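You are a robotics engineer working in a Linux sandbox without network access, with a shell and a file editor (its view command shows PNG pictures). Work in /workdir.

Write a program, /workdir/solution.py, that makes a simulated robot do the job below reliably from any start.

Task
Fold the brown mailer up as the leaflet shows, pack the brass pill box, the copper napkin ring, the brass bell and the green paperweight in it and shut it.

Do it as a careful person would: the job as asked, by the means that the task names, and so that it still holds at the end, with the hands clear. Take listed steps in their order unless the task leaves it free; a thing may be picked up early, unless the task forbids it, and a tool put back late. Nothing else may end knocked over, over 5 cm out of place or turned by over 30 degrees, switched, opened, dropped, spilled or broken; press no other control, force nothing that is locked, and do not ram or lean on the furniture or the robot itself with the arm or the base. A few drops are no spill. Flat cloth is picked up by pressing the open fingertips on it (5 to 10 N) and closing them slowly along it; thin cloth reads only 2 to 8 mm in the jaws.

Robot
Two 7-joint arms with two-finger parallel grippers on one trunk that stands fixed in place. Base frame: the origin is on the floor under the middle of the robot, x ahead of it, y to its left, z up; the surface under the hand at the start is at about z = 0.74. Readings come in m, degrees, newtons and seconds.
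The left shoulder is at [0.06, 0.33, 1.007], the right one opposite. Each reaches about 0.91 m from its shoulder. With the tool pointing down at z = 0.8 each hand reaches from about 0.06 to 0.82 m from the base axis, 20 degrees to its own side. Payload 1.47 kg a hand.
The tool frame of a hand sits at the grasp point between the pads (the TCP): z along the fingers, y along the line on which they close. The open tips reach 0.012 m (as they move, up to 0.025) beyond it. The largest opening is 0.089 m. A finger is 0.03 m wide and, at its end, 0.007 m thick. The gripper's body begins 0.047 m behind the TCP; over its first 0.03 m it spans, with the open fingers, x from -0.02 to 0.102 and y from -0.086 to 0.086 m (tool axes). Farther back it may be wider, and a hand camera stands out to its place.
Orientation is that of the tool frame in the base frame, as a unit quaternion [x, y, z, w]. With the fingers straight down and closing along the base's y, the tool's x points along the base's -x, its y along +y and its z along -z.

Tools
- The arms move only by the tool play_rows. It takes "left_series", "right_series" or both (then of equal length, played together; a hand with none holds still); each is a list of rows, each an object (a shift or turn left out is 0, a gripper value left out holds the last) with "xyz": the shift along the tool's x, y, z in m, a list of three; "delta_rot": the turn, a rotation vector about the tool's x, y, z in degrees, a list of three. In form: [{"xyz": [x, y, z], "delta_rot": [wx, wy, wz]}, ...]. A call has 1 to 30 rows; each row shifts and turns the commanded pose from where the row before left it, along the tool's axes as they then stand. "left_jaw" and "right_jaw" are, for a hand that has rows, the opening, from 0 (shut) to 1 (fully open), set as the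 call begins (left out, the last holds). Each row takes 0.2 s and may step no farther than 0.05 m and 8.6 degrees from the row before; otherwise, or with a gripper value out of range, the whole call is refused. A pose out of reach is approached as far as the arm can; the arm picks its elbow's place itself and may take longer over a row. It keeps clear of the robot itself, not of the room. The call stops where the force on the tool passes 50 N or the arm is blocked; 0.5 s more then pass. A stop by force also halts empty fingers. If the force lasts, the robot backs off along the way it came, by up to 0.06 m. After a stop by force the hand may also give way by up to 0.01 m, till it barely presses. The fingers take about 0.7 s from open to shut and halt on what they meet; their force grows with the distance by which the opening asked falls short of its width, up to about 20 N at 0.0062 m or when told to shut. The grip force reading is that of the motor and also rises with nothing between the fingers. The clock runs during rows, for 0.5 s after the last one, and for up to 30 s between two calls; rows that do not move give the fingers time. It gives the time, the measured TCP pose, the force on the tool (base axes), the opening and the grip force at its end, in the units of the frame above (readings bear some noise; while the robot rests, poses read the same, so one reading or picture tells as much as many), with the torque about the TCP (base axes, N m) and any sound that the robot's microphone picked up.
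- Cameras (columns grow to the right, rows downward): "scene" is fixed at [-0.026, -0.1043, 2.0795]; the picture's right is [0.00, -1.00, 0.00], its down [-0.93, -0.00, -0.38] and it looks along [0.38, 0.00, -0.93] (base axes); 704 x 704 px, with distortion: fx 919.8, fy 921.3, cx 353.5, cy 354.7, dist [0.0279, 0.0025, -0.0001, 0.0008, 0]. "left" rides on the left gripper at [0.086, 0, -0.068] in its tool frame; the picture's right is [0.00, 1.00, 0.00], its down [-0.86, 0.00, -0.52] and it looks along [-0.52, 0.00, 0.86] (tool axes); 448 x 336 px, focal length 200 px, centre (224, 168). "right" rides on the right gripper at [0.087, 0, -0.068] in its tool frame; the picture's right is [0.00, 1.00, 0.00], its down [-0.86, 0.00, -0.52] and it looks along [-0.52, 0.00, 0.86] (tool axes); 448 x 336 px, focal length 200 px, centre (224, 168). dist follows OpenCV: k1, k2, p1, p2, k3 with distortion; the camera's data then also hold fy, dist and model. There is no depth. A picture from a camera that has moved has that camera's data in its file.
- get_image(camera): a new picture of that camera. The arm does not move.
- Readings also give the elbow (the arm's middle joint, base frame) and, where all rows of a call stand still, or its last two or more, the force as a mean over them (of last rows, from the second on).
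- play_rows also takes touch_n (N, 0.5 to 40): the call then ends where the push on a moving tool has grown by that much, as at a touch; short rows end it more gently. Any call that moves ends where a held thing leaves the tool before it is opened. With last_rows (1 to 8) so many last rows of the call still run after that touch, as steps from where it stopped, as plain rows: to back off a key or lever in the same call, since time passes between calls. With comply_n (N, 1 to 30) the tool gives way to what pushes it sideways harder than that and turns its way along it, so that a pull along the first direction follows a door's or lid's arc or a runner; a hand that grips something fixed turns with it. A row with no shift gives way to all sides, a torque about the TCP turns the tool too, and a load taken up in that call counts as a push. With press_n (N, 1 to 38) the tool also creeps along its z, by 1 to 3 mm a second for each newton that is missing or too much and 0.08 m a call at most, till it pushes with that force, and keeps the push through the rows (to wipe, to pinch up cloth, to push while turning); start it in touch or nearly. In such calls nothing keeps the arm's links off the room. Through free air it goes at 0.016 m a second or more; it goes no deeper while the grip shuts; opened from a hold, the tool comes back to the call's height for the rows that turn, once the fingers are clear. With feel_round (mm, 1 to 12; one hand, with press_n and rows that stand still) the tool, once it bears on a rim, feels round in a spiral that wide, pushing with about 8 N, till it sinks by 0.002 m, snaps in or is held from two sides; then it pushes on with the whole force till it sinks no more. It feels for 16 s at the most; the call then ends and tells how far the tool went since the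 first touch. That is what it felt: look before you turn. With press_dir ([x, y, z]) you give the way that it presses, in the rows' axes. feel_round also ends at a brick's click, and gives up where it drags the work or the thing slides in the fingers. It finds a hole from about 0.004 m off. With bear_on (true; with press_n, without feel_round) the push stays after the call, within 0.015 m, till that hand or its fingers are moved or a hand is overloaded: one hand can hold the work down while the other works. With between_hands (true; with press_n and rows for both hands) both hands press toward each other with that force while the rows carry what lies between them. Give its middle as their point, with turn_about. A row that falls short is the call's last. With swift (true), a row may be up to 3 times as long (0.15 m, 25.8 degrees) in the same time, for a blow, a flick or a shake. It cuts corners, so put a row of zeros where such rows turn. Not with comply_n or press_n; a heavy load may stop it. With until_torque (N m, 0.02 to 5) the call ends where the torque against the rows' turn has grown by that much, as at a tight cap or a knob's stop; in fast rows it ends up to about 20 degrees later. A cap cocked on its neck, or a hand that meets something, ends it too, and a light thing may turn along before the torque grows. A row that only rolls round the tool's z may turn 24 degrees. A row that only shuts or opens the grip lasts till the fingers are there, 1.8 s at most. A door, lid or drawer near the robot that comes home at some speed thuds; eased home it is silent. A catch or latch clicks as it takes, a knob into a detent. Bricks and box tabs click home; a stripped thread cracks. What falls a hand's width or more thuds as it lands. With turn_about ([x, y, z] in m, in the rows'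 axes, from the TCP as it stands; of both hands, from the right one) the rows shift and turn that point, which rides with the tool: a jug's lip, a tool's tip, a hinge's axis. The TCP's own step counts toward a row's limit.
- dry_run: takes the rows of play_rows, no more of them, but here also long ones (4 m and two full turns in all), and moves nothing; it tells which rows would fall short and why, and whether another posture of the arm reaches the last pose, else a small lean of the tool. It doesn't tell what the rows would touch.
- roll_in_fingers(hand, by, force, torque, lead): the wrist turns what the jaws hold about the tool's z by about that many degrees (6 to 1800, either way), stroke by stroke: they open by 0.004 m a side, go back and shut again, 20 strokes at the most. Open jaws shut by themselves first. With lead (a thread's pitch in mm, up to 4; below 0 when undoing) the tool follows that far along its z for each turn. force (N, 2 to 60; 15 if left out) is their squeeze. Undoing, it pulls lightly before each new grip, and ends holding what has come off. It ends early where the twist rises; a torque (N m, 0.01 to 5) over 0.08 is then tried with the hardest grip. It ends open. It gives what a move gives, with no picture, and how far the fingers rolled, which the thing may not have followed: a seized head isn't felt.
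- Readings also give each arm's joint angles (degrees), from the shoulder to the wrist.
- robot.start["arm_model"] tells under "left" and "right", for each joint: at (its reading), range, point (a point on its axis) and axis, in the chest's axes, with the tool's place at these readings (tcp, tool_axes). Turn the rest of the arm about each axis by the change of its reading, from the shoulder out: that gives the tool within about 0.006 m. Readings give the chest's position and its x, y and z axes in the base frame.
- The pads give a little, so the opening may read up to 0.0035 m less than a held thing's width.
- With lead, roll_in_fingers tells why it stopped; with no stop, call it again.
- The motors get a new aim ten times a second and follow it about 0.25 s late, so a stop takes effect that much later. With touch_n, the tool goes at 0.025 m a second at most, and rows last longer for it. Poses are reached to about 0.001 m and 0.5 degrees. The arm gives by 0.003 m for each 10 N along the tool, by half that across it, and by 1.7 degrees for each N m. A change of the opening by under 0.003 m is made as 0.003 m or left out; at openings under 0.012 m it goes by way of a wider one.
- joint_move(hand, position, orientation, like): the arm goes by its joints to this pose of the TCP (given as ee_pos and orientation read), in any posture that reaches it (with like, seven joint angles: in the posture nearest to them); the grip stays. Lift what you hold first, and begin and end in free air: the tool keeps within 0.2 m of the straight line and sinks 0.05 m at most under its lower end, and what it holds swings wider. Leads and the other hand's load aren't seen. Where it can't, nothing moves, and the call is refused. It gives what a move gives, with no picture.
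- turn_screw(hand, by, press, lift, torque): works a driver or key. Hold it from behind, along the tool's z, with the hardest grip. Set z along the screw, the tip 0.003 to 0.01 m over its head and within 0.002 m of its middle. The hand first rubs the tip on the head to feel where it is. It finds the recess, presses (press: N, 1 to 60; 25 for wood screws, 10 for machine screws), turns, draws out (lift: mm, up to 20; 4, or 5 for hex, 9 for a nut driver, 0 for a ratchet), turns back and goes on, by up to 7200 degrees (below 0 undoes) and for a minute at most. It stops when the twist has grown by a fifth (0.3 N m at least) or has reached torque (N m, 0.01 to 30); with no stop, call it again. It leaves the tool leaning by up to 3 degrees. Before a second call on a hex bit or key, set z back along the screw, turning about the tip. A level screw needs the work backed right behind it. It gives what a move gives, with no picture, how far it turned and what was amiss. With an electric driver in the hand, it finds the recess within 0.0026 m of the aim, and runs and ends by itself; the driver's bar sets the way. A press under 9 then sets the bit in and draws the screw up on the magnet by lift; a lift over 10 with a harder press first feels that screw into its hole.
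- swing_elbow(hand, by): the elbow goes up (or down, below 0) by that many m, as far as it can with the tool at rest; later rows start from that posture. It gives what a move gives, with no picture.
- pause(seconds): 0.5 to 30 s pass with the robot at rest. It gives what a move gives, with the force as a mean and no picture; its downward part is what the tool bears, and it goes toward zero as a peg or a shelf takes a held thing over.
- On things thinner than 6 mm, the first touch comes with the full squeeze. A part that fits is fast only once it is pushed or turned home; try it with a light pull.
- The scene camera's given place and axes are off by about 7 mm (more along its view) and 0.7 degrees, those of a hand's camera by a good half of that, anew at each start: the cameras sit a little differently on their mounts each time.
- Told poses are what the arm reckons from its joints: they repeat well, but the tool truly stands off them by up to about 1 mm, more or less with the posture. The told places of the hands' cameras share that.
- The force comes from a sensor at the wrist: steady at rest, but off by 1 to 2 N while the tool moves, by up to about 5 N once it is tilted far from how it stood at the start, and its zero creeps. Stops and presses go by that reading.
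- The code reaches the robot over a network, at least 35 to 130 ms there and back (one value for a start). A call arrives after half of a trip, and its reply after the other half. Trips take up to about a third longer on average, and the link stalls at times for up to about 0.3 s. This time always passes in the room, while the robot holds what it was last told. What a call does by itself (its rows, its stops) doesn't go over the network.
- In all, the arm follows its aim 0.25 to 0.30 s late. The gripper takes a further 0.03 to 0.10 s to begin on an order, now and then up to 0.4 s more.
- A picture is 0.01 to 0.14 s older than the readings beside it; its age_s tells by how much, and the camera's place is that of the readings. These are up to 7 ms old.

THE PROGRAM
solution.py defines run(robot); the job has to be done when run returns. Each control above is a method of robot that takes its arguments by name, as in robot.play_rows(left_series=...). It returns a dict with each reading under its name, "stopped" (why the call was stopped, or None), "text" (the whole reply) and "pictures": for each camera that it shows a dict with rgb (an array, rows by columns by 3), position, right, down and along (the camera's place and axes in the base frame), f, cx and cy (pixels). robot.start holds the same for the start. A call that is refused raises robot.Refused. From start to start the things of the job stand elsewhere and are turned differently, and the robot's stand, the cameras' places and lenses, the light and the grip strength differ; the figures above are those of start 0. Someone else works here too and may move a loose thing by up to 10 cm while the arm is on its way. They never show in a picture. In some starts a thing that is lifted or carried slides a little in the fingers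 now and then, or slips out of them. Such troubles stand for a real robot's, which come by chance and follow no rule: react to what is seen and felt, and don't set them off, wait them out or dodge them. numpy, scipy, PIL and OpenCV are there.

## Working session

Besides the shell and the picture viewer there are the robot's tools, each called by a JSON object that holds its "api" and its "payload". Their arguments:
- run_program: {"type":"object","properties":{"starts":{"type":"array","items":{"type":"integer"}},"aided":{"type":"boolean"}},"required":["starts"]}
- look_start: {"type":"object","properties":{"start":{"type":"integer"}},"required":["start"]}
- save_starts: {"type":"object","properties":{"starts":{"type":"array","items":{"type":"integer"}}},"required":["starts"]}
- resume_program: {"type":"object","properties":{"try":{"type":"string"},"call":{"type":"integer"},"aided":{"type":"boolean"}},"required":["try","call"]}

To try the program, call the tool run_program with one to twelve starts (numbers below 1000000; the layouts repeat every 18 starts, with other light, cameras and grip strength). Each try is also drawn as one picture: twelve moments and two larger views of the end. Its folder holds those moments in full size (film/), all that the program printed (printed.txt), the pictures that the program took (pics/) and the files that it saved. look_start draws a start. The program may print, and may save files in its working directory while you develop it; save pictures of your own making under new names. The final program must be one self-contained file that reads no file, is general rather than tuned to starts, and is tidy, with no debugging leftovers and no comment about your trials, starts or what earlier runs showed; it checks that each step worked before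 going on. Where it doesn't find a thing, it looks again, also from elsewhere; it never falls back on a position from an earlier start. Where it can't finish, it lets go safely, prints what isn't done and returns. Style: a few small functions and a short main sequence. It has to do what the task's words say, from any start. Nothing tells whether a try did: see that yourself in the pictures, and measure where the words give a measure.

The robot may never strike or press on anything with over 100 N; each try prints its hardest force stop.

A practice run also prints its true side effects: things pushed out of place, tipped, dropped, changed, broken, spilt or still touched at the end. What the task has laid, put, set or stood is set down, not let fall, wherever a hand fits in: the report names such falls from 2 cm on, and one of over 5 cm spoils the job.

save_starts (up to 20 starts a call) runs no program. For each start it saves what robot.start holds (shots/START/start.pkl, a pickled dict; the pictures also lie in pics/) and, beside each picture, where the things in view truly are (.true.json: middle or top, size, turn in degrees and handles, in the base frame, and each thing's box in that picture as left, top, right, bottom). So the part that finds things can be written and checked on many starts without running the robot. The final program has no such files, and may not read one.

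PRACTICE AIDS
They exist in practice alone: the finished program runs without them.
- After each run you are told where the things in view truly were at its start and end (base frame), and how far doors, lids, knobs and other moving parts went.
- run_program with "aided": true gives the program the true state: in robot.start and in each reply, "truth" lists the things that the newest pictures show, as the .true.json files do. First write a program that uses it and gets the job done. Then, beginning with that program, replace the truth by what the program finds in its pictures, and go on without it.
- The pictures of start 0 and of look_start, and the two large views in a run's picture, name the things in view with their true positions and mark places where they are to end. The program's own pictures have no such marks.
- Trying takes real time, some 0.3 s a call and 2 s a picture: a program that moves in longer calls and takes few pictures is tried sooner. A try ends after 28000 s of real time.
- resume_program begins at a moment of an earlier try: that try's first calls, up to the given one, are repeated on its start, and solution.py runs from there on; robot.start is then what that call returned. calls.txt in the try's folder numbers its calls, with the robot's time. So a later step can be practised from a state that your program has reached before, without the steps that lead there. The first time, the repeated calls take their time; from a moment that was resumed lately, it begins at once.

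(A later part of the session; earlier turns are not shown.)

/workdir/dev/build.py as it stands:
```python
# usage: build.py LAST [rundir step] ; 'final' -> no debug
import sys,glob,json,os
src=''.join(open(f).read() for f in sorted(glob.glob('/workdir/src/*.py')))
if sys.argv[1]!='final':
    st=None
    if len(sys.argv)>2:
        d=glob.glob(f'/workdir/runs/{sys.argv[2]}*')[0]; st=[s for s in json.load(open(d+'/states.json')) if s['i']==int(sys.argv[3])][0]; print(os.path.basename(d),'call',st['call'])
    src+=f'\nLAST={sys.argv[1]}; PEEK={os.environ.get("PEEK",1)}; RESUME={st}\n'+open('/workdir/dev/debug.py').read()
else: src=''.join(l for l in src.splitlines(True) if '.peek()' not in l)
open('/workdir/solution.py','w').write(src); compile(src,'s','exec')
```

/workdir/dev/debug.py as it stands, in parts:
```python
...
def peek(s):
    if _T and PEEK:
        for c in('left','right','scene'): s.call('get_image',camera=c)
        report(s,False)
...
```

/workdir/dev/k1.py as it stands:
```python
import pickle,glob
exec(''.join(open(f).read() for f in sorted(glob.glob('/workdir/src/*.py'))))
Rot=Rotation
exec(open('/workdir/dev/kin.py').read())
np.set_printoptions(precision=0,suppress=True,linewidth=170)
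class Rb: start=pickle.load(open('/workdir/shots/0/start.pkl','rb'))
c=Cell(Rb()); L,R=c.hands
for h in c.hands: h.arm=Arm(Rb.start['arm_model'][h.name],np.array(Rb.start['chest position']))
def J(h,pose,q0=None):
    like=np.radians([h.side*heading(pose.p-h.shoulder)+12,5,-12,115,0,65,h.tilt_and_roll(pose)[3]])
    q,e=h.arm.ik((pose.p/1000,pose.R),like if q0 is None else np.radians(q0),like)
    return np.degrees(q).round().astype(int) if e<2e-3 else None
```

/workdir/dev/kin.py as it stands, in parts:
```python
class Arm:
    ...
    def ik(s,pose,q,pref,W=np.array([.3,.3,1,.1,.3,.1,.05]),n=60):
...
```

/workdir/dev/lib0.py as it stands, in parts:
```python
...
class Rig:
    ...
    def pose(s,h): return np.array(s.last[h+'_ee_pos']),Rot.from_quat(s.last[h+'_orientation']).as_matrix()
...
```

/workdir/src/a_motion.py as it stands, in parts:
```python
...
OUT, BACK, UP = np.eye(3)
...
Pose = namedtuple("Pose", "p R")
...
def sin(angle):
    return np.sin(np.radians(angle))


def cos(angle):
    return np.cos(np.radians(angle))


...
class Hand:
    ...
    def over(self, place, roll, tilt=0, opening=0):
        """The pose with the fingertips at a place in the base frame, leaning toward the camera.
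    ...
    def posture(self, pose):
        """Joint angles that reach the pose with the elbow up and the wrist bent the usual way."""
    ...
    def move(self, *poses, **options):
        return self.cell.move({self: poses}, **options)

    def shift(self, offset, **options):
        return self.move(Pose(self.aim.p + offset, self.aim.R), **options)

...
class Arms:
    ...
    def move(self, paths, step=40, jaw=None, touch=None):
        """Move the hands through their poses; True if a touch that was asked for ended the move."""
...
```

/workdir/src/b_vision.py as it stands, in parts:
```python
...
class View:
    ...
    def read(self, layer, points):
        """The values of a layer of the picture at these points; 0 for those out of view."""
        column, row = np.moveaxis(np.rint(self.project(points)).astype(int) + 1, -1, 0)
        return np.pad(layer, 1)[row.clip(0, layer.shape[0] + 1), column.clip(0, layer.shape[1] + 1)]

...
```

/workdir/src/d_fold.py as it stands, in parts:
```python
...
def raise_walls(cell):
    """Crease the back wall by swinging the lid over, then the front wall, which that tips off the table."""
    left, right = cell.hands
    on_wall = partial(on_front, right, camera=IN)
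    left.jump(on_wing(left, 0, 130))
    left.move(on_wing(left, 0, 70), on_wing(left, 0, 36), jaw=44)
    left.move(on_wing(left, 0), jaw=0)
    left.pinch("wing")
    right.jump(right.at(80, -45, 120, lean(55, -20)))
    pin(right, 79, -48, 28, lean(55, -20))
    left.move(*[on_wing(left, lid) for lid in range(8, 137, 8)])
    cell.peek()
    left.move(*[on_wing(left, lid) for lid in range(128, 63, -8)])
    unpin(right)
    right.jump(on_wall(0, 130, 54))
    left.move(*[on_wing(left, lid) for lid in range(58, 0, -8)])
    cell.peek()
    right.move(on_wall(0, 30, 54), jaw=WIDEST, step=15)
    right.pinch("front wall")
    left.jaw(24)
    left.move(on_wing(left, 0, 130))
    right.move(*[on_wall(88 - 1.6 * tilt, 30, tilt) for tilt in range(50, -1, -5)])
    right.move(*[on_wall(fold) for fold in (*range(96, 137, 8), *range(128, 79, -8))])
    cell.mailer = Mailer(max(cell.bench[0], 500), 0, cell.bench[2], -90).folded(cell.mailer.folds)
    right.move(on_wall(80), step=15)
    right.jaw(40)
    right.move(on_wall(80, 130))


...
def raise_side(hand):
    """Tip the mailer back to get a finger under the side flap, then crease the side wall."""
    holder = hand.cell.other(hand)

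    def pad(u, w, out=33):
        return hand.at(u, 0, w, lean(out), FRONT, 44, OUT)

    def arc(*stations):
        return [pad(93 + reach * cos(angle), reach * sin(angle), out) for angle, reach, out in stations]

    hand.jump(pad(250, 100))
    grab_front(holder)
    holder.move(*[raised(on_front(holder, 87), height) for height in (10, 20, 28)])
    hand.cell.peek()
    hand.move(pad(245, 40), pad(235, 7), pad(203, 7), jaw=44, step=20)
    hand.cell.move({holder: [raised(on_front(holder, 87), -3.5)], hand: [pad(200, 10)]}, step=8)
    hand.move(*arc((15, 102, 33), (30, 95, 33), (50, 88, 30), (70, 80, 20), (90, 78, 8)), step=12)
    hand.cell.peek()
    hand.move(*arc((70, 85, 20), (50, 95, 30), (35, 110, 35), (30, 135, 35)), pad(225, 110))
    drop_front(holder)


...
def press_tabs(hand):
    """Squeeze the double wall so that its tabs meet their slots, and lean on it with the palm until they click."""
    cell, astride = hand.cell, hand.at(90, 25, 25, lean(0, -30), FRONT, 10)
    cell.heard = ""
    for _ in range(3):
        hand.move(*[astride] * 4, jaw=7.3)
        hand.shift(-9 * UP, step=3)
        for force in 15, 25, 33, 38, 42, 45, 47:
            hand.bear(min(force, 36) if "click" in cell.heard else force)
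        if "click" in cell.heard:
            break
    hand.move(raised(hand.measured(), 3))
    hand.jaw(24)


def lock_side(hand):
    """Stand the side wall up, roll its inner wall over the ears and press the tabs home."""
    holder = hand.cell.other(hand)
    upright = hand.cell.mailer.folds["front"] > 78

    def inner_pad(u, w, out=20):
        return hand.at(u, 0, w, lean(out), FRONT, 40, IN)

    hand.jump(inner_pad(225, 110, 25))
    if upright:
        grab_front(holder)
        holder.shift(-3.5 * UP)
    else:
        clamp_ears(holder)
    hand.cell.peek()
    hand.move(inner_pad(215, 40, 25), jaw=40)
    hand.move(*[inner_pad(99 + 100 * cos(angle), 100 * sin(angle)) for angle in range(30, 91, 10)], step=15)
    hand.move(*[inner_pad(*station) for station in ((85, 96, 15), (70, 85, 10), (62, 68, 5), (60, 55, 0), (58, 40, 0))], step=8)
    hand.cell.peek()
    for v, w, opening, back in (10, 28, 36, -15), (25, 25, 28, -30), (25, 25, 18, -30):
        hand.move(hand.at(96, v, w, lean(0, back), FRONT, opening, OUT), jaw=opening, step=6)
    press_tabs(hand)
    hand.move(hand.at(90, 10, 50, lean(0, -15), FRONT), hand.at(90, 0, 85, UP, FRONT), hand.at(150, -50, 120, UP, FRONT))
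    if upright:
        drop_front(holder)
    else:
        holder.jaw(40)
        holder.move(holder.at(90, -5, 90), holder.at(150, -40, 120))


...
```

{"api": "run_program", "payload": {"starts": [1,4,5,15], "aided": true}}

```text
start 1: the program ran to its end; ended at 155 s after 143 calls; force stops 0; side effects: none; picture: runs/079_start1/film.png
truly, at the start (base frame, m): brown mailer middle [0.448, -0.049, 0.741], turned -95.0 degrees; brass pill box middle [0.457, 0.248, 0.751], turned 2.0 degrees; brown mailer inside top [0.452, -0.05, 0.743], turned -95.0 degrees; copper napkin ring middle [0.759, 0.166, 0.753], turned -126.0 degrees; brass bell middle [0.566, -0.3, 0.756], turned -64.0 degrees; green paperweight middle [0.57, -0.21, 0.749], turned 159.0 degrees; brown mailer right outer wall middle [0.438, -0.171, 0.741], turned to -0.0 degrees (shut 90.0, open 0.0); brown mailer right wall top middle [0.435, -0.204, 0.741], turned to 0.0 degrees (shut 90.0, open 0.0); brown mailer right inner wall middle [0.433, -0.235, 0.741], turned to 0.0 degrees (shut 90.0, open 0.0); brown mailer left inner wall middle [0.464, 0.137, 0.741], turned to 0.0 degrees (shut 90.0, open 0.0); brown mailer right front ear middle [0.352, -0.158, 0.741], turned to -0.0 degrees (shut 90.0, open 0.0); brown mailer left wall top middle [0.461, 0.105, 0.741], turned to 0.0 degrees (shut 90.0, open 0.0); brown mailer right back ear middle [0.525, -0.172, 0.741], turned to 0.0 degrees (shut 90.0, open 0.0); brown mailer left outer wall middle [0.458, 0.073, 0.741], turned to -0.0 degrees (shut 90.0, open 0.0); brown mailer left front ear middle [0.371, 0.074, 0.741], turned to -0.0 degrees (shut 90.0, open 0.0); brown mailer left back ear middle [0.544, 0.059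, 0.741], turned to 0.0 degrees (shut 90.0, open 0.0)
truly, at the end (base frame, m): brown mailer middle [0.448, -0.049, 0.741], turned -95.0 degrees; brass pill box middle [0.456, 0.352, 0.751], turned 16.0 degrees; brown mailer inside top [0.452, -0.05, 0.743], turned -95.0 degrees; copper napkin ring middle [0.759, 0.166, 0.753], turned -126.0 degrees; brass bell middle [0.538, -0.374, 0.756], turned -73.0 degrees; green paperweight middle [0.64, -0.367, 0.749], turned 142.0 degrees; brown mailer right front ear middle [0.352, -0.158, 0.741], turned to -0.0 degrees (shut 90.0, open 0.0); brown mailer right wall top middle [0.435, -0.204, 0.741], turned to 0.0 degrees (shut 90.0, open 0.0); brown mailer right outer wall middle [0.438, -0.171, 0.741], turned to -0.0 degrees (shut 90.0, open 0.0); brown mailer right inner wall middle [0.433, -0.235, 0.741], turned to 0.0 degrees (shut 90.0, open 0.0); brown mailer left inner wall middle [0.464, 0.137, 0.741], turned to 0.0 degrees (shut 90.0, open 0.0); brown mailer left wall top middle [0.461, 0.105, 0.741], turned to 0.0 degrees (shut 90.0, open 0.0); brown mailer left front ear middle [0.371, 0.074, 0.741], turned to -0.0 degrees (shut 90.0, open 0.0); brown mailer left outer wall middle [0.458, 0.073, 0.741], turned to -0.0 degrees (shut 90.0, open 0.0); brown mailer right back ear middle [0.525, -0.172, 0.741], turned to 0.0 degrees (shut 90.0, open 0.0); brown mailer front wall middle [0.361, -0.042, 0.741], turned to 0.0 degrees (shut 90.0, open 0.0)
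truly, parts that move: brown mailer right outer wall turns from 90 (shut) to 0 (open) degrees: -0 at the start, -0 to -0 on the way, -0 at the end; brown mailer right wall top turns from 90 (shut) to 0 (open) degrees: 0 at the start, 0 to 0 on the way, 0 at the end; brown mailer right inner wall turns from 90 (shut) to 0 (open) degrees: 0 at the start, 0 to 0 on the way, 0 at the end; brown mailer left inner wall turns from 90 (shut) to 0 (open) degrees: 0 at the start, 0 to 0 on the way, 0 at the end; brown mailer right front ear turns from 90 (shut) to 0 (open) degrees: -0 at the start, -0 to -0 on the way, -0 at the end; brown mailer left wall top turns from 90 (shut) to 0 (open) degrees: 0 at the start, 0 to 0 on the way, 0 at the end; brown mailer right back ear turns from 90 (shut) to 0 (open) degrees: 0 at the start, 0 to 0 on the way, 0 at the end; brown mailer left outer wall turns from 90 (shut) to 0 (open) degrees: -0 at the start, -0 to -0 on the way, -0 at the end
clear_space: it found no way there; nothing moved
clear_space: it found no way there; nothing moved
clear_space: it found no way there; nothing moved
clear_space: it found no way there; nothing moved
TROUBLE in 1 make room : it found no way there; nothing moved

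start 4: the program ran to its end; ended at 204 s after 145 calls; force stops 0; side effects: none; picture: runs/079_start4/film.png
truly, at the start (base frame, m): brown mailer middle [0.479, -0.027, 0.741], turned 16.0 degrees; brass pill box middle [0.412, 0.369, 0.751], turned 113.0 degrees; brown mailer inside top [0.478, -0.023, 0.743], turned 16.0 degrees; copper napkin ring middle [0.738, 0.095, 0.753], turned -118.0 degrees; brass bell middle [0.49, -0.242, 0.756], turned -176.0 degrees; green paperweight middle [0.314, -0.187, 0.749], turned -12.0 degrees; brown mailer lid middle [0.431, 0.141, 0.741], turned to -0.0 degrees (shut 90.0, open 0.0); brown mailer left front ear middle [0.391, -0.142, 0.741], turned to -0.0 degrees (shut 90.0, open 0.0); brown mailer back wall middle [0.455, 0.058, 0.741], turned to -0.0 degrees (shut 90.0, open 0.0); brown mailer tuck flap middle [0.408, 0.22, 0.741], turned to -0.0 degrees (shut 90.0, open 0.0); brown mailer right lid wing middle [0.53, 0.17, 0.741], turned to 0.0 degrees (shut 90.0, open 0.0); brown mailer front wall middle [0.503, -0.111, 0.741], turned to 0.0 degrees (shut 90.0, open 0.0); brown mailer left lid wing middle [0.331, 0.114, 0.741], turned to 0.0 degrees (shut 90.0, open 0.0); brown mailer right back ear middle [0.567, 0.088, 0.741], turned to 0.0 degrees (shut 90.0, open 0.0); brown mailer left outer wall middle [0.361, -0.061, 0.741], turned to -0.0 degrees (shut 90.0, open 0.0); brown mailer left wall top middle [0.33, -0.069, 0.741], turned to 0.0 degrees (shut 90.0, open 0.0)
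truly, at the end (base frame, m): brown mailer middle [0.479, -0.027, 0.741], turned 16.0 degrees; brass pill box middle [0.412, 0.369, 0.751], turned 113.0 degrees; brown mailer inside top [0.478, -0.023, 0.743], turned 16.0 degrees; copper napkin ring middle [0.738, 0.095, 0.753], turned -118.0 degrees; brass bell middle [0.507, -0.363, 0.756], turned 168.0 degrees; green paperweight middle [0.361, -0.353, 0.749], turned -49.0 degrees; brown mailer tuck flap middle [0.408, 0.22, 0.741], turned to -0.0 degrees (shut 90.0, open 0.0); brown mailer lid middle [0.431, 0.141, 0.741], turned to -0.0 degrees (shut 90.0, open 0.0); brown mailer left front ear middle [0.391, -0.142, 0.741], turned to -0.0 degrees (shut 90.0, open 0.0); brown mailer right lid wing middle [0.53, 0.17, 0.741], turned to 0.0 degrees (shut 90.0, open 0.0); brown mailer front wall middle [0.503, -0.111, 0.741], turned to 0.0 degrees (shut 90.0, open 0.0); brown mailer left lid wing middle [0.331, 0.114, 0.741], turned to 0.0 degrees (shut 90.0, open 0.0); brown mailer back wall middle [0.455, 0.058, 0.741], turned to -0.0 degrees (shut 90.0, open 0.0); brown mailer left outer wall middle [0.361, -0.061, 0.741], turned to -0.0 degrees (shut 90.0, open 0.0); brown mailer left wall top middle [0.33, -0.069, 0.741], turned to 0.0 degrees (shut 90.0, open 0.0); brown mailer left inner wall middle [0.3, -0.078, 0.741], turned to 0.0 degrees (shut 90.0, open 0.0)
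truly, parts that move: brown mailer lid turns from 90 (shut) to 0 (open) degrees: -0 at the start, -0 to -0 on the way, -0 at the end; brown mailer left front ear turns from 90 (shut) to 0 (open) degrees: -0 at the start, -0 to -0 on the way, -0 at the end; brown mailer back wall turns from 90 (shut) to 0 (open) degrees: -0 at the start, -0 to -0 on the way, -0 at the end; brown mailer tuck flap turns from 90 (shut) to 0 (open) degrees: -0 at the start, -0 to -0 on the way, -0 at the end; brown mailer right lid wing turns from 90 (shut) to 0 (open) degrees: 0 at the start, 0 to 0 on the way, 0 at the end; brown mailer front wall turns from 90 (shut) to 0 (open) degrees: 0 at the start, 0 to 0 on the way, 0 at the end; brown mailer left lid wing turns from 90 (shut) to 0 (open) degrees: 0 at the start, 0 to 0 on the way, 0 at the end; brown mailer right back ear turns from 90 (shut) to 0 (open) degrees: 0 at the start, 0 to 0 on the way, 0 at the end
clear_space: a pose is out of reach
clear_space: a pose is out of reach
clear_space: a pose is out of reach
clear_space: a pose is out of reach
TROUBLE in 1 make room : a pose is out of reach

start 5: the program ran to its end; ended at 542 s after 426 calls; force stops 1, the hardest at 53 N; side effects: none; picture: runs/079_start5/film.png
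truly, at the start (base frame, m): brown mailer middle [0.389, 0.058, 0.741], turned -98.0 degrees; brass pill box middle [0.541, 0.345, 0.751], turned 23.0 degrees; brown mailer inside top [0.393, 0.057, 0.743], turned -98.0 degrees; copper napkin ring middle [0.633, 0.234, 0.753], turned -73.0 degrees; brass bell middle [0.364, -0.337, 0.756], turned -38.0 degrees; green paperweight middle [0.531, -0.288, 0.749], turned -11.0 degrees; brown mailer right back ear middle [0.459, -0.069, 0.741], turned to 0.0 degrees (shut 90.0, open 0.0); brown mailer right lid wing middle [0.548, -0.069, 0.741], turned to 0.0 degrees (shut 90.0, open 0.0); brown mailer right inner wall middle [0.363, -0.127, 0.741], turned to 0.0 degrees (shut 90.0, open 0.0); brown mailer left outer wall middle [0.406, 0.179, 0.741], turned to -0.0 degrees (shut 90.0, open 0.0); brown mailer left wall top middle [0.41, 0.211, 0.741], turned to 0.0 degrees (shut 90.0, open 0.0); brown mailer left back ear middle [0.491, 0.161, 0.741], turned to 0.0 degrees (shut 90.0, open 0.0); brown mailer left inner wall middle [0.415, 0.243, 0.741], turned to 0.0 degrees (shut 90.0, open 0.0); brown mailer right wall top middle [0.367, -0.095, 0.741], turned to 0.0 degrees (shut 90.0, open 0.0); leaflet middle [0.768, -0.315, 0.873], turned -87.0 degrees; brown mailer left front ear middle [0.319, 0.185, 0.741], turned to -0.0 degrees (shut 90.0, open 0.0)
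truly, at the end (base frame, m): brown mailer middle [0.519, 0.028, 0.741], turned -94.0 degrees; brass pill box middle [0.545, 0.353, 0.751], turned 23.0 degrees; brown mailer inside top [0.523, 0.028, 0.743], turned -94.0 degrees; copper napkin ring middle [0.645, 0.351, 0.753], turned -61.0 degrees; brass bell middle [0.364, -0.337, 0.756], turned -38.0 degrees; green paperweight middle [0.532, -0.351, 0.749], turned -18.0 degrees; brown mailer left front ear middle [0.479, 0.126, 0.777], turned to 79.5 degrees (shut 90.0, open 0.0); brown mailer right inner wall middle [0.508, -0.12, 0.786], turned to 60.8 degrees (shut 90.0, open 0.0); brown mailer right front ear middle [0.463, -0.067, 0.777], turned to 68.2 degrees (shut 90.0, open 0.0); brown mailer right wall top middle [0.508, -0.124, 0.756], turned to 30.9 degrees (shut 90.0, open 0.0); brown mailer left lid wing middle [0.642, 0.121, 0.844], turned to 19.2 degrees (shut 90.0, open 0.0); brown mailer left back ear middle [0.579, 0.119, 0.779], turned to 78.4 degrees (shut 90.0, open 0.0); brown mailer left wall top middle [0.531, 0.183, 0.742], turned to 0.5 degrees (shut 90.0, open 0.0); brown mailer left inner wall middle [0.534, 0.214, 0.743], turned to 0.3 degrees (shut 90.0, open 0.0); brown mailer right lid wing middle [0.632, -0.084, 0.84], turned to 0.1 degrees (shut 90.0, open 0.0); brown mailer left outer wall middle [0.529, 0.15, 0.742], turned to 0.4 degrees (shut 90.0, open 0.0)
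truly, parts that move: brown mailer right back ear turns from 90 (shut) to 0 (open) degrees: 0 at the start, 0 to 153.8 on the way, 60.3 at the end; brown mailer right lid wing turns from 90 (shut) to 0 (open) degrees: 0 at the start, -6.2 to 0.1 on the way, 0.1 at the end; brown mailer right inner wall turns from 90 (shut) to 0 (open) degrees: 0 at the start, 0 to 111.8 on the way, 60.8 at the end; brown mailer left outer wall turns from 90 (shut) to 0 (open) degrees: -0 at the start, -1.1 to 3.2 on the way, 0.4 at the end; brown mailer left wall top turns from 90 (shut) to 0 (open) degrees: 0 at the start, 0 to 0.5 on the way, 0.5 at the end; brown mailer left back ear turns from 90 (shut) to 0 (open) degrees: 0 at the start, 0 to 154.3 on the way, 78.4 at the end; brown mailer left inner wall turns from 90 (shut) to 0 (open) degrees: 0 at the start, 0 to 0.3 on the way, 0.3 at the end; brown mailer right wall top turns from 90 (shut) to 0 (open) degrees: 0 at the start, -0.1 to 72.2 on the way, 30.9 at the end
lock_side: not folded far enough: front, back, right wall, right top, right inner
lock_side: stopped in row 3 (right hand): the force on the tool passed its limit at 53 N (the readings are from after the stop); the commanded pose is now the measured one
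lock_side: not folded far enough: front, back, right wall, right top, right inner
lock_side: not folded far enough: front, back, right wall, right top, right inner
TROUBLE in 8 lock the right wall : not folded far enough: front, back, right wall, right top, right inner

start 15: the program ran to its end; ended at 832 s after 548 calls; force stops 0; side effects: none; picture: runs/079_start15/film.png
truly, at the start (base frame, m): brown mailer middle [0.62, 0.057, 0.741], turned 135.0 degrees; brass pill box middle [0.683, 0.246, 0.751], turned -56.0 degrees; brown mailer inside top [0.617, 0.054, 0.743], turned 135.0 degrees; copper napkin ring middle [0.443, 0.297, 0.753], turned -7.0 degrees; brass bell middle [0.672, -0.246, 0.756], turned 26.0 degrees; green paperweight middle [0.522, -0.268, 0.749], turned -24.0 degrees; brown mailer tuck flap middle [0.439, -0.126, 0.741], turned to -0.0 degrees (shut 90.0, open 0.0); brown mailer right inner wall middle [0.487, 0.188, 0.741], turned to 0.0 degrees (shut 90.0, open 0.0); brown mailer lid middle [0.497, -0.067, 0.741], turned to -0.0 degrees (shut 90.0, open 0.0); brown mailer right wall top middle [0.51, 0.166, 0.741], turned to 0.0 degrees (shut 90.0, open 0.0); brown mailer left lid wing middle [0.57, -0.14, 0.741], turned to 0.0 degrees (shut 90.0, open 0.0); brown mailer right lid wing middle [0.423, 0.005, 0.741], turned to 0.0 degrees (shut 90.0, open 0.0); brown mailer right outer wall middle [0.533, 0.143, 0.741], turned to -0.0 degrees (shut 90.0, open 0.0); brown mailer right front ear middle [0.598, 0.2, 0.741], turned to -0.0 degrees (shut 90.0, open 0.0); brown mailer back wall middle [0.558, -0.006, 0.741], turned to -0.0 degrees (shut 90.0, open 0.0); brown mailer right back ear middle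 [0.476, 0.077, 0.741], turned to 0.0 degrees (shut 90.0, open 0.0)
truly, at the end (base frame, m): brown mailer middle [0.503, -0.006, 0.741], turned -92.0 degrees; brass pill box middle [0.726, 0.375, 0.751], turned -45.0 degrees; brown mailer inside top [0.507, -0.006, 0.743], turned -92.0 degrees; copper napkin ring middle [0.53, 0.024, 0.756], turned -48.0 degrees; brass bell middle [0.482, -0.037, 0.759], turned 63.0 degrees; green paperweight middle [0.529, -0.038, 0.752], turned 10.0 degrees; brown mailer right lid wing middle [0.56, -0.112, 0.858], turned to -0.3 degrees (shut 90.0, open 0.0); brown mailer left lid wing middle [0.569, 0.095, 0.858], turned to -3.9 degrees (shut 90.0, open 0.0); brown mailer right wall top middle [0.499, -0.096, 0.8], turned to 89.1 degrees (shut 90.0, open 0.0); brown mailer left wall top middle [0.506, 0.084, 0.799], turned to 92.3 degrees (shut 90.0, open 0.0); brown mailer tuck flap middle [0.564, -0.008, 0.94], turned to 0.8 degrees (shut 90.0, open 0.0); brown mailer right outer wall middle [0.499, -0.099, 0.771], turned to 89.5 degrees (shut 90.0, open 0.0); brown mailer right inner wall middle [0.5, -0.092, 0.771], turned to 90.2 degrees (shut 90.0, open 0.0); brown mailer left outer wall middle [0.506, 0.087, 0.771], turned to 89.5 degrees (shut 90.0, open 0.0); brown mailer left inner wall middle [0.506, 0.08, 0.771], turned to 87.0 degrees (shut 90.0, open 0.0); brown mailer lid middle [0.563, -0.008, 0.857], turned to -0.1 degrees (shut 90.0, open 0.0)
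truly, parts that move: brown mailer tuck flap turns from 90 (shut) to 0 (open) degrees: -0 at the start, -0 to 1.4 on the way, 0.8 at the end; brown mailer right inner wall turns from 90 (shut) to 0 (open) degrees: 0 at the start, 0 to 110.7 on the way, 90.2 at the end; brown mailer lid turns from 90 (shut) to 0 (open) degrees: -0 at the start, -1.4 to 16.4 on the way, -0.1 at the end; brown mailer right wall top turns from 90 (shut) to 0 (open) degrees: 0 at the start, -0.2 to 90.4 on the way, 89.1 at the end; brown mailer left lid wing turns from 90 (shut) to 0 (open) degrees: 0 at the start, -4 to 63.8 on the way, -3.9 at the end; brown mailer right lid wing turns from 90 (shut) to 0 (open) degrees: 0 at the start, -2.5 to 0.1 on the way, -0.3 at the end; brown mailer right outer wall turns from 90 (shut) to 0 (open) degrees: -0 at the start, -2.3 to 90 on the way, 89.5 at the end; brown mailer right front ear turns from 90 (shut) to 0 (open) degrees: -0 at the start, -0 to 160.4 on the way, 89.5 at the end
pack_one: a pose is out of reach
pack_one: a pose is out of reach
pack_one: a pose is out of reach
pack_one: a pose is out of reach
TROUBLE in 15 pack ware 4 of 4 : a pose is out of reach
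```

```bash
cd /workdir; ls runs | tail -5
```

```text
078_start0
079_start1
079_start15
079_start4
079_start5
```

```bash
cd /workdir; dev/S 079_start5; dev/L 079_start5 8 | sed 's/L \[[^|]*|//' | sed -n 13,50p | cut -c1-150
```

```text
##### 079_start5
== 0 find the things call 0 t 0.0
  SEE [388.5  58.2 740. ] -98.0 err [-0.1 -0.5] -0.0 tilt 0 q1830/1952 
== 1 make room call 25 t 27.1
  MOVED brass pill box [540. 346. 751.] -> [539. 345. 791.] tilt 0 t 40.6 41.5
  MOVED brass pill box [545. 353. 777.] -> [545. 353. 751.] tilt 0 t 43.0 45.0
  MOVED green paperweight [ 538. -302.  749.] -> [ 548. -324.  749.] tilt 0 t 58.0 58.0
  MOVED green paperweight [ 548. -324.  749.] -> [ 566. -362.  749.] tilt 0 t 58.0 60.2
  MOVED green paperweight [ 566. -362.  749.] -> [ 566. -362.  789.] tilt 0 t 68.7 69.6
  MOVED green paperweight [ 566. -362.  789.] -> [ 531. -352.  789.] tilt 0 t 69.6 70.8
  MOVED green paperweight [ 531. -351.  774.] -> [ 532. -351.  749.] tilt 0 t 71.6 73.6
  MOVED copper napkin ring [632. 234. 753.] -> [631. 234. 792.] tilt 0 t 87.8 88.5
  MOVED copper napkin ring [631. 234. 792.] -> [645. 350. 794.] tilt 0 t 88.5 89.9
  MOVED copper napkin ring [645. 351. 778.] -> [645. 351. 753.] tilt 0 t 90.7 92.8
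  SEE [388.2  58.4 740. ] -98.0 err [-0.3 -0.8] 0.0 tilt 0 q1824/1949 
== 2 square the blank up call 81 t 108.5
  MOVED brown mailer [389.  58. 741.] -> [444.   4. 741.] tilt 0 t 111.4 114.0
  SEE [443.    3.6 740. ] -89.7 err [ 0.4 -1. ] 0.3 tilt 0 q1659/1788 
  SEE [443.4   3.7 740. ] -89.7 err [ 0.3 -0.6] 0.3 tilt 0 q1811/1938 
== 3 bend a wing up call 94 t 123.4
  SEE [443.6   3.9 740. ] -89.8 err [ 0.1 -0.4] 0.2 tilt 0 q1776/1892 llw=27/
== 4 raise the front and back walls call 110 t 148.2
  PEEK [443.6   3.9 740. ] -89.8 err [-12.9   4.6] -1.8 tilt 0 l=14 llw=7 rlw=-6
  MOVED brown mailer [441.  -7. 742.] -> [466.  -7. 789.] tilt 51 t 177.4 181.0
  PEEK [443.6   3.9 740. ] -89.8 err [-11.  -22.4] 0.2 tilt 51 bw=50 l=2 llw=42
  MOVED brown mailer [466.  -7. 790.] -> [444.  -7. 742.] tilt 1 t 187.9 190.7
  MOVED brown mailer [444.  -7. 742.] -> [500. -11. 742.] tilt 1 t 193.9 195.5
  SEE [500.7 -11.1 740. ] -89.9 err [ 0.1 -0.3] 0.1 tilt 0 q1527/1690 fw=65/ bw=52/ llw=21/22
== 5 fold the left ears in call 145 t 205.7
  SEE [500.5 -11.4 740. ] -89.8 err [0.4 0.5] 0.2 tilt 0 q1440/1593 fw=56/ bw=50/ lfe=80/79 lbe=79/78 llw=21/
== 6 fold the right ears in call 164 t 238.5
  SEE [500.2 -11.  740. ] -89.9 err [-0.   0.2] 0.1 tilt 0 q1449/1596 fw=56/ bw=51/ lfe=80/79 lbe=78/78 llw=21/ rfe=84/79 rbe=83/78
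== 7 raise the right wall call 183 t 270.0
  PEEK [500.2 -11.  740. ] -89.9 err [1.  1.2] 0.1 tilt 11 fw=75 bw=48 lfe=79 lbe=78 rfe=79
  PEEK [500.2 -11.  740. ] -89.9 err [ 1.  -2.8] 0.1 tilt 0 fw=87 bw=49 lfe=79 lbe=78 rwt=4 riw=3
  SEE [504.  -10.1 740. ] -90.0 err [ 0.1 -1. ] -0.0 tilt 0 q1430/1581 fw=66/ bw=50/ lfe=82/79 lbe=80/78 llw=21/22 rfe=85/79 rbe=82/78 row=42/41
== 8 lock the right wall call 206 t 300.0
  PEEK [504.  -10.1 740. ] -90.0 err [ 0.1 -1. ] -0.0 tilt 0 fw=92 bw=87 l=3 lfe=109 lbe=107 llw=22
  PEEK [504.  -10.1 740. ] -90.0 err [ 0.1 -1. ] -0.0 tilt 0 fw=92 bw=88 l=3 lfe=108 lbe=107 llw=22 rwt=70 riw=54
  SEE [507.7 -11.7 740. ] -89.6 err [-0.3 -0.3] 0.4 tilt 0 q1308/1465 fw=65/65 bw=58/ l=0/3 lfe=80/80 lbe=79/78 llw=22/2279 rbe=84/78 row=49/50 rwt=30/39 riw=33/66
  PEEK [507.7 -11.7 740. ] -89.6 err [-0.3 -0.3] 0.4 tilt 0 fw=92 bw=91 lfe=110 lbe=113 llw=20 rwt=39 riw=66
  PEEK [507.7 -11.7 740. ] -89.6 err [ 2.7 -2.3] -1.6 tilt 0 fw=92 bw=92 lfe=112 lbe=118 llw=20 row=48 rwt=43 riw=73
  285 lock_side  R [85.7 16.4 57.3] F[-0. -0.3 1. ] op36.4/0 J[-70 124 54 42 173] stopped in row 3 (right hand): the force on the tool passed its limit at 53  
  TROUBLE stopped in row 3 (right hand): the force on the tool passed its limit at 53 N (the readings are from after the stop); the commanded pose is now the measured one
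  PEEK [507.7 -11.7 740. ] -89.6 err [ 9.7 -6.3] 0.4 tilt 0 fw=91 bw=88 lfe=116 lbe=116 llw=20 rbe=83 row=38 rwt=50 riw=75
  SEE [512.7  -0.9 740. ] -90.5 err [-0.1 -0.3] -0.5 tilt 0 q1337/1505 fw=65/ bw=59/ lfe=79/80 lbe=79/78 llw=19/2078 rbe=85/78 row=41/40 rwt=18/40 riw=26/66
  PEEK [512.7  -0.9 740. ] -90.5 err [-0.1 -0.3] -0.5 tilt 0 fw=92 bw=92 lfe=110 lbe=113 llw=20 rwt=40 riw=66
  PEEK [512.7  -0.9 740. ] -90.5 err [ 9.9 -3.2] -1.5 tilt 0 fw=92 bw=92 lfe=118 lbe=122 llw=20 row=40 rwt=55 riw=69
  333 press_tabs  R [90.3 24.7 26.6] F[0.3 -0.5 1.8] op33.5/11 J[-61 130 82 16 158] stopped in row 3 (right hand): the held thing left the tool; the commanded   
  354 lock_side  R [89.8 6.4 62.4] F[-0.1 -0. -0.2] op31.0/2 J[-72 122 52 47 175] stopped in row 3 (right hand): the held thing left the tool; the commanded   
  SEE [513.3  21.9 740. ] -91.3 err [ 0.1 -0.7] -0.3 tilt 0 q1296/1626 fw=61/ bw=59/ lfe=79/80 lbe=80/78 llw=19/2070 rbe=76/60 row=31/13 rwt=5/39 riw=14/66
  PEEK [513.3  21.9 740. ] -91.3 err [ 0.1 -0.7] -0.3 tilt 0 fw=92 bw=91 lfe=108 lbe=112 llw=19 rwt=39 riw=66
  PEEK [513.3  21.9 740. ] -91.3 err [ 4.2 -2.6] -2.3 tilt 0 fw=92 bw=92 lfe=112 lbe=118 llw=19 rfe=69 rbe=60 rwt=39 riw=66
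  394 press_tabs  R [91. 24.2 24.5] F[0.2 -0.1 -0.5] op6.8/0 J[-69 127 86 27 163] stopped in row 4 (right hand): the held thing left the tool; the commanded   
  404 press_tabs  R [90.6 24.6 24.8] F[0. -0.3 -0.2] op6.8/0 J[-68 127 85 27 163] stopped in row 4 (right hand): the held thing left the tool; the commanded   
  SEE [519.1  28.2 740. ] -94.3 err [-0.2  0.1] -0.3 tilt 0 q1304/1545 fw=65/ bw=58/ lfe=81/80 lbe=80/78 llw=19/19 rfe=85/68 rbe=69/60 row=24/12 rwt=10/31 riw=19/61
TROUBLE not folded far enough: front, back, right wall, right top, right inner
  PEEK [519.1  28.2 740. ] -94.3 err [-0.2  0.1] -0.3 tilt 0 lfe=80 lbe=78 llw=19 rfe=68 rbe=60 row=12 rwt=31 riw=61
  220 lock_side   R [232.8 -0. 31.8] F[-0.2 0.1 0. ] op40.3/0 J[-9 131 43 42 146]   
  221 lock_side   R [117.5 -0.1 93.2] F[0.7 0.3 -0.5] op40.0/0 J[-5 128 31 41 174]   
  222 lock_side   R [76.1 -0.2 43. ] F[-0.4 -0.4 4.3] op41.8/1 J[-67 116 51 56 175]   
  PEEK [504.  -10.1 740. ] -90.0 err [ 0.1 -1. ] -0.0 tilt 0 fw=92 bw=88 l=3 lfe=108 lbe=107 llw=22 rfe=90 rbe=90 row=90 rwt=70 riw=54
  226 lock_side   R [76.9 9.6 29.9] F[0.5 -0.2 2.7] op36.0/1 J[-67 127 61 35 171]   
  227 lock_side   R [81.5 24.4 25.5] F[-1.6 -0.8 1. ] op26.3/1 J[-58 131 79 12 158]   
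  228 lock_side   R [86.3 24.5 24.9] F[-1.7 -0. -0.9] op18.7/0 J[-57 132 80 11 157]   
  229 press_tabs   R [89.1 23.9 25.3] F[-1.7 -1.5 -0.1] op9.7/10 J[-57 132 80 11 156]   
  230 press_tabs   R [89.1 24.8 23.1] F[-1. -5.3 13.2] op9.7/11 J[-56 132 82 10 154]   
  231 press_tabs   R [89.1 24.9 22.8] F[-1.3 -2.4 12.3] op9.7/10 J[-57 131 84 11 153]   
  232 press_tabs   R [89.1 25.2 20.2] F[-1.6 0.3 14.3] op9.7/10 J[-56 131 85 10 152]   
  233 press_tabs   R [89. 25.7 15.9] F[0.3 -1.2 18.3] op9.7/11 J[-55 130 87 10 151]   
  234 press_tabs   R [89.3 25.4 15. ] F[-1. -4.1 31.6] op10.1/11 J[-55 130 86 10 151]   
  235 press_tabs  R [89.3 25.3 14.5] F[-1.2 -3.9 40.5] op10.1/11 J[-54 130 86 10 152]   
  236 press_tabs   R [89.4 25.1 14.2] F[-0.8 -2.1 43. ] op10.1/11 J[-54 130 85 10 152]   
  237 press_tabs   R [89.4 24.9 14. ] F[-1.9 0.9 45.3] op10.1/10 J[-54 130 85 10 152]   
  238 press_tabs   R [90.9 24.7 25. ] F[1.5 -0.4 -0.7] op10.8/12 J[-58 132 77 12 159]   
  239 press_tabs   R [90.2 24.9 17.9] F[1.6 -1.2 -0.1] op9.7/10 J[-55 131 81 11 154]   
  240 press_tabs   R [90.5 24.7 14.4] F[2.4 -1.8 2. ] op9.7/10 J[-54 131 83 10 152]   
  241 press_tabs  R [90.5 24.8 14.4] F[0.6 -2.9 15.9] op9.7/10 J[-54 131 84 10 152]   
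  242 press_tabs  R [90.5 24.9 14.2] F[1.3 -5.7 29.7] op9.7/11 J[-54 131 84 10 151]   
  243 press_tabs  R [90.4 24.9 14.1] F[-0.8 -2.6 35.7] op9.7/10 J[-53 131 84 9 151]   
  244 press_tabs  R [90.4 24.9 14. ] F[-0.4 -2.3 39.9] op9.7/10 J[-53 131 84 9 151]   
  245 press_tabs  R [90.5 24.9 13.9] F[0.2 -1.2 42.1] op9.7/11 J[-53 131 84 9 151]   
  246 press_tabs  R [90.2 24.7 13.7] F[-1. -0.6 46.3] op9.7/10 J[-54 131 85 10 151]   
  247 press_tabs   R [89.9 24.7 24.8] F[-1.2 -0.6 -4.6] op10.8/12 J[-58 132 77 11 159]   
  248 press_tabs   R [90.7 25. 18.1] F[2.7 -0.8 -0.1] op9.7/10 J[-55 131 81 10 154]   
  249 press_tabs  R [90.4 24.9 14.3] F[1.8 -0.6 2.4] op9.7/10 J[-54 131 83 10 152]   
  250 press_tabs  R [90.4 25.1 14. ] F[1.2 -4. 16.5] op9.7/10 J[-53 131 83 10 152]   
  251 press_tabs  R [90.4 25.2 13.8] F[-0.6 -3.5 30.5] op9.7/10 J[-53 131 83 9 152]   
  252 press_tabs  R [90.4 25.2 13.8] F[0. -3.1 34.9] op9.7/10 J[-52 131 83 9 152]   
  253 press_tabs  R [90.6 25.3 13.9] F[-0.8 -0.7 38.9] op9.7/11 J[-52 131 83 9 152]   
  254 press_tabs  R [90.6 25.3 13.8] F[-0.7 -2.3 43.8] op9.7/10 J[-52 131 84 8 152]   
  255 press_tabs  R [90.5 25.3 13.7] F[-0.2 -1.1 46.1] op9.7/11 J[-52 131 83 8 152]   
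  256 press_tabs   R [90.3 25.5 17.3] F[-0.7 -1.4 0. ] op10.1/10 J[-55 131 80 11 155]   
  257 press_tabs  R [90.7 25.9 17.1] F[-0.7 0.2 0.4] op24.1/1 J[-54 131 83 9 152]   
  258 lock_side  R [150.3 -50.9 119.7] F[0.3 0.1 0.3] op24.1/0 J[-96 130 48 65 167]   
  259 lock_side  L [69.6 4.9 44.3] F[-0.2 0.1 5. ] op41.8/0 J[-9 127 5 24 117]   
```

```bash
cd /workdir; dev/S 079_start15 | grep -v MOVED | head -48 | cut -c1-140;  dev/S 079_start15 | tail -5; dev/S 079_start4 | tail -5
```

```text
##### 079_start15
== 0 find the things call 0 t 0.0
  SEE [619.4  58.  740. ] -224.6 err [ 1.2 -0.3] 0.4 tilt 0 q1370/1478 
== 1 make room call 25 t 29.7
  SEE [619.4  57.9 740. ] -224.6 err [ 1.1 -0.2] 0.4 tilt 0 q1354/1440 
== 2 square the blank up call 92 t 141.3
  SEE [503.6  12.1 740. ] -228.4 err [0.4 0.2] 0.6 tilt 0 q1166/1318 
  SEE [507.9  24.8 740. ] -201.8 err [ 0.4 -0.7] 0.2 tilt 0 q1352/1490 
  SEE [510.6  24.8 740. ] -180.7 err [1.4 0.2] 0.3 tilt 0 q1484/1551 
  SEE [510.   26.6 740. ] -160.8 err [ 0.8 -0.9] 0.2 tilt 0 q1360/1427 
  SEE [496.2  21.6 740. ] -135.1 err [ 0.2 -1. ] -0.1 tilt 0 q1352/1449 
  SEE [472.6   9.7 740. ] -102.8 err [-0.5 -0.5] 0.2 tilt 0 q1434/1578 
  SEE [464.7   3.7 740. ] -96.3 err [-0.7 -0.4] -0.3 tilt 0 q1490/1651 
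  SEE [463.9   3.2 740. ] -96.0 err [-0.1 -1.1] -0.0 tilt 0 q1536/1681 
  SEE [463.7   2.8 740. ] -95.8 err [-0.8 -0.4] 0.2 tilt 0 q1515/1664 
  SEE [461.4   2.3 740. ] -94.6 err [-0.3 -0.6] 0.4 tilt 0 q1529/1684 
  SEE [459.5   2.1 740. ] -93.9 err [-0.  -1.5] 0.1 tilt 0 q1505/1675 
  SEE [459.9   1.8 740. ] -93.9 err [ 0.2 -1.1] 0.1 tilt 0 q1518/1684 
== 3 bend a wing up call 185 t 289.1
  SEE [459.6   1.7 740. ] -93.9 err [-0.7 -0.5] 0.1 tilt 0 q1476/1638 llw=28/
== 4 raise the front and back walls call 201 t 315.7
  PEEK [459.6   1.7 740. ] -93.9 err [-17.9   2.4] -2.9 tilt 1 l=16 llw=8 rlw=-2 row=-2
  PEEK [459.6   1.7 740. ] -93.9 err [-15.  -25.5] 0.1 tilt 54 bw=50 l=4 llw=38
  SEE [500.  -15.5 740. ] -90.0 err [-0.5 -1. ] -0.0 tilt 0 q1315/1532 fw=65/ bw=53/ llw=22/22
== 5 fold the left ears in call 236 t 376.2
  SEE [500.3 -15.8 740. ] -90.0 err [-0.2 -0.7] 0.0 tilt 0 q1365/1533 fw=57/ bw=51/ lfe=83/83 lbe=78/78 llw=22/22
== 6 fold the right ears in call 255 t 411.8
  SEE [500.8 -15.9 740. ] -90.0 err [-0.1 -0.2] -0.0 tilt 0 q1361/1570 fw=57/ bw=52/ lfe=84/83 lbe=78/ llw=23/22 rfe=82/82 rbe=80/78
== 7 raise the right wall call 274 t 445.4
  PEEK [500.8 -15.9 740. ] -90.0 err [0.9 1.8] -0.0 tilt 12 fw=75 bw=49 lfe=83 lbe=78 rfe=82
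  PEEK [500.8 -15.9 740. ] -90.0 err [ 0.9 -1.2] -0.0 tilt 0 fw=87 lfe=83 lbe=78 rwt=4 riw=3
  SEE [503.  -15.5 740. ] -90.2 err [-0.5 -1. ] -0.2 tilt 0 q1368/1534 fw=66/ bw=52/ lfe=83/83 lbe=77/ llw=22/22 rfe=83/82 rbe=79/78 row=43/
== 8 lock the right wall call 297 t 476.9
  PEEK [503.  -15.5 740. ] -90.2 err [-0.5 -1. ] -0.2 tilt 0 fw=92 bw=86 l=5 lfe=114 lbe=108 llw=22
  PEEK [503.  -15.5 740. ] -90.2 err [-0.5 -1. ] -0.2 tilt 0 fw=92 bw=86 lfe=115 lbe=108 llw=22 rwt=70 riw=57
  328 press_tabs  L [70.3 4.8 42.2] F[-0.1 -0.2 10.8] op22.1/0 J[-10 127 6 25 117] | R [89.1 25.2 12. ] F[-2.6 2.4 43.4] op10.1/14 J[-52 131
  SEE [505.3  -5.4 740. ] -92.3 err [-0.6 -0.7] -0.3 tilt 0 q981/1031 fw=89/ bw=90/ l=0/4 lfe=83/84 lbe=75/ llw=21/22
== 9 flatten the wing call 338 t 527.2
  SEE [504.3  -5.6 740. ] -92.3 err [-0.4 -0.7] -0.3 tilt 0 q1048/1094 fw=88/ bw=86/ lfe=83/83 lbe=77/ llw=-4/-4
== 10 raise the left wall call 352 t 549.6
  PEEK [504.3  -5.6 740. ] -92.3 err [0.5 0.4] -0.3 tilt 0 fw=87 bw=87 lfe=83
  PEEK [504.3  -5.6 740. ] -92.3 err [ 0.6 -0.6] -0.3 tilt 0 fw=87 llw=-4 lwt=4 liw=3
  SEE [503.6  -5.5 740. ] -92.2 err [-0.5 -0.4] -0.2 tilt 0 q1094/1137 fw=87/ bw=87/ lfe=83/83 lbe=77/ llw=-4/-4 low=44/
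== 11 lock the left wall call 375 t 578.5
  PEEK [503.6  -5.5 740. ] -92.2 err [0.5 0.6] -0.2 tilt 0 fw=87 bw=87 lfe=83
  PEEK [503.6  -5.5 740. ] -92.2 err [-0.4 -1.4] 0.8 tilt 0 fw=87 lwt=100 liw=20
  394 press_tabs  L [90.9 25.4 25.5] F[0.8 -8.3 19.9] op9.5/19 J[-55 130 80 9 154]  click, click 
  SEE [502.3  -5.9 740. ] -92.1 err [-0.1 -0.7] -0.1 tilt 0 q867/873 fw=89/ bw=89/ llw=-3/-4
  PEEK [502.5  -5.8 740. ] -92.0 err [-0.1 -0.5] 0.0 tilt 0 fw=89 bw=89 llw=-4
  536 let_go  L [427.6 239.2 180.6] F[0. 0.6 -0.2] op88.8/0 J[-7 24 6 92 -139]   REACH
  SEE [502.6  -5.9 740. ] -92.1 err [-0.1 -0.4] -0.1 tilt 0 q867/871 fw=89/89 bw=89/ llw=-3/-4 lwt=93/92 rwt=93/89
TROUBLE a pose is out of reach
  PEEK [502.6  -5.9 740. ] -92.1 err [-0.1 -0.4] -0.1 tilt 0 [89.5, 92.3, 87.0] tab u 85.47 w 0.29 fw=89 llw=-4
  PEEK [479.1 -25.9 740. ] 16.1 err [0.4 1. ] 0.1 tilt 0 
  133 let_go  L [-352.5 231.2 201.2] F[0.8 -0.2 0. ] op88.9/0 J[-7 22 6 95 -137]   REACH
  SEE [479.2 -26.1 740. ] 16.0 err [0.4 0.8] 0.0 tilt 0 q1548/1648 
TROUBLE a pose is out of reach
  PEEK [479.2 -26.1 740. ] 16.0 err [0.4 0.8] 0.0 tilt 0 
```

```bash
cd /workdir; python3 - <<'E'
s=open('src/d_fold.py').read()
a=s.index("    hand.cell.peek()\n    hand.move(inner_pad(215"); b=s.index("    for v, w, opening, back in (10, 28")
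s=s[:a]+'''    if hand.cell.mailer.folds[hand.name + " inner"]:
        stations = [(93 + reach * cos(angle) - 37 * sin(angle), reach * sin(angle) + 37 * cos(angle), 90 - angle)
                    for angle, reach in ((38, 120), (38, 45), (55, 43), (72, 42), (90, 40))]
    else:
        stations = [(215, 40, 25), *[(99 + 100 * cos(angle), 100 * sin(angle)) for angle in range(30, 91, 10)],
                    (85, 96, 15), (70, 85, 10), (62, 68, 5), (60, 55, 0), (58, 40, 0)]
    hand.move(*[inner_pad(*station) for station in stations], jaw=40, step=10)
    hand.cell.peek()
    if not upright:
        holder.shift(10 * UP)
    hand.cell.peek()
'''+s[b:]
s=s.replace('''        hand.shift(-9 * UP, step=3)
''','''        cell.peek()
        hand.shift(-9 * UP, step=3)
''')
open('src/d_fold.py','w').write(s)
E
python3 dev/build.py 8 079_start5 8
cat > /tmp/k.py <<'E'
exec(open('/workdir/dev/k1.py').read())
def ok(h,pose):
    q=h.posture(pose); q2,e=h.arm.ik((pose.p/1000,pose.R),np.radians(q),np.radians(q)); return int(q[3]) if e<1e-3 else '--'
for d in (250,300,600,640,680,720,760,800):
    p=L.shoulder+d*np.array([cos(-15),sin(-15),0])+740*UP
    a=L.over(p+150*UP,-135); b=L.over(p+150*UP,-30)
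    print(d,'look135',ok(L,Pose(a.p-70*a.R[:,0],a.R)),'look30',ok(L,Pose(b.p-70*b.R[:,0],b.R)),[(t,ok(L,L.over(p+8*UP,-135,t,42)),ok(L,L.over(p+100*UP,-135,t,42))) for t in (13,25,35)])
E
python3 /tmp/k.py
```

```text
079_start5 call 206
250 look135 153 look30 169 [(13, 174, 174), (25, 174, 174), (35, 174, 174)]
300 look135 145 look30 162 [(13, 168, 166), (25, 167, 170), (35, 168, 172)]
600 look135 69 look30 105 [(13, 106, 104), (25, 112, 112), (35, 113, 116)]
640 look135 47 look30 94 [(13, 95, 93), (25, 103, 102), (35, 105, 107)]
680 look135 -- look30 81 [(13, 82, 80), (25, 92, 91), (35, 95, 97)]
720 look135 -- look30 65 [(13, 66, 63), (25, 79, 78), (35, 84, 85)]
760 look135 -- look30 38 [(13, 38, 24), (25, 61, 60), (35, 70, 71)]
800 look135 -- look30 -- [(13, '--', '--'), (25, '--', '--'), (35, 49, 51)]
```

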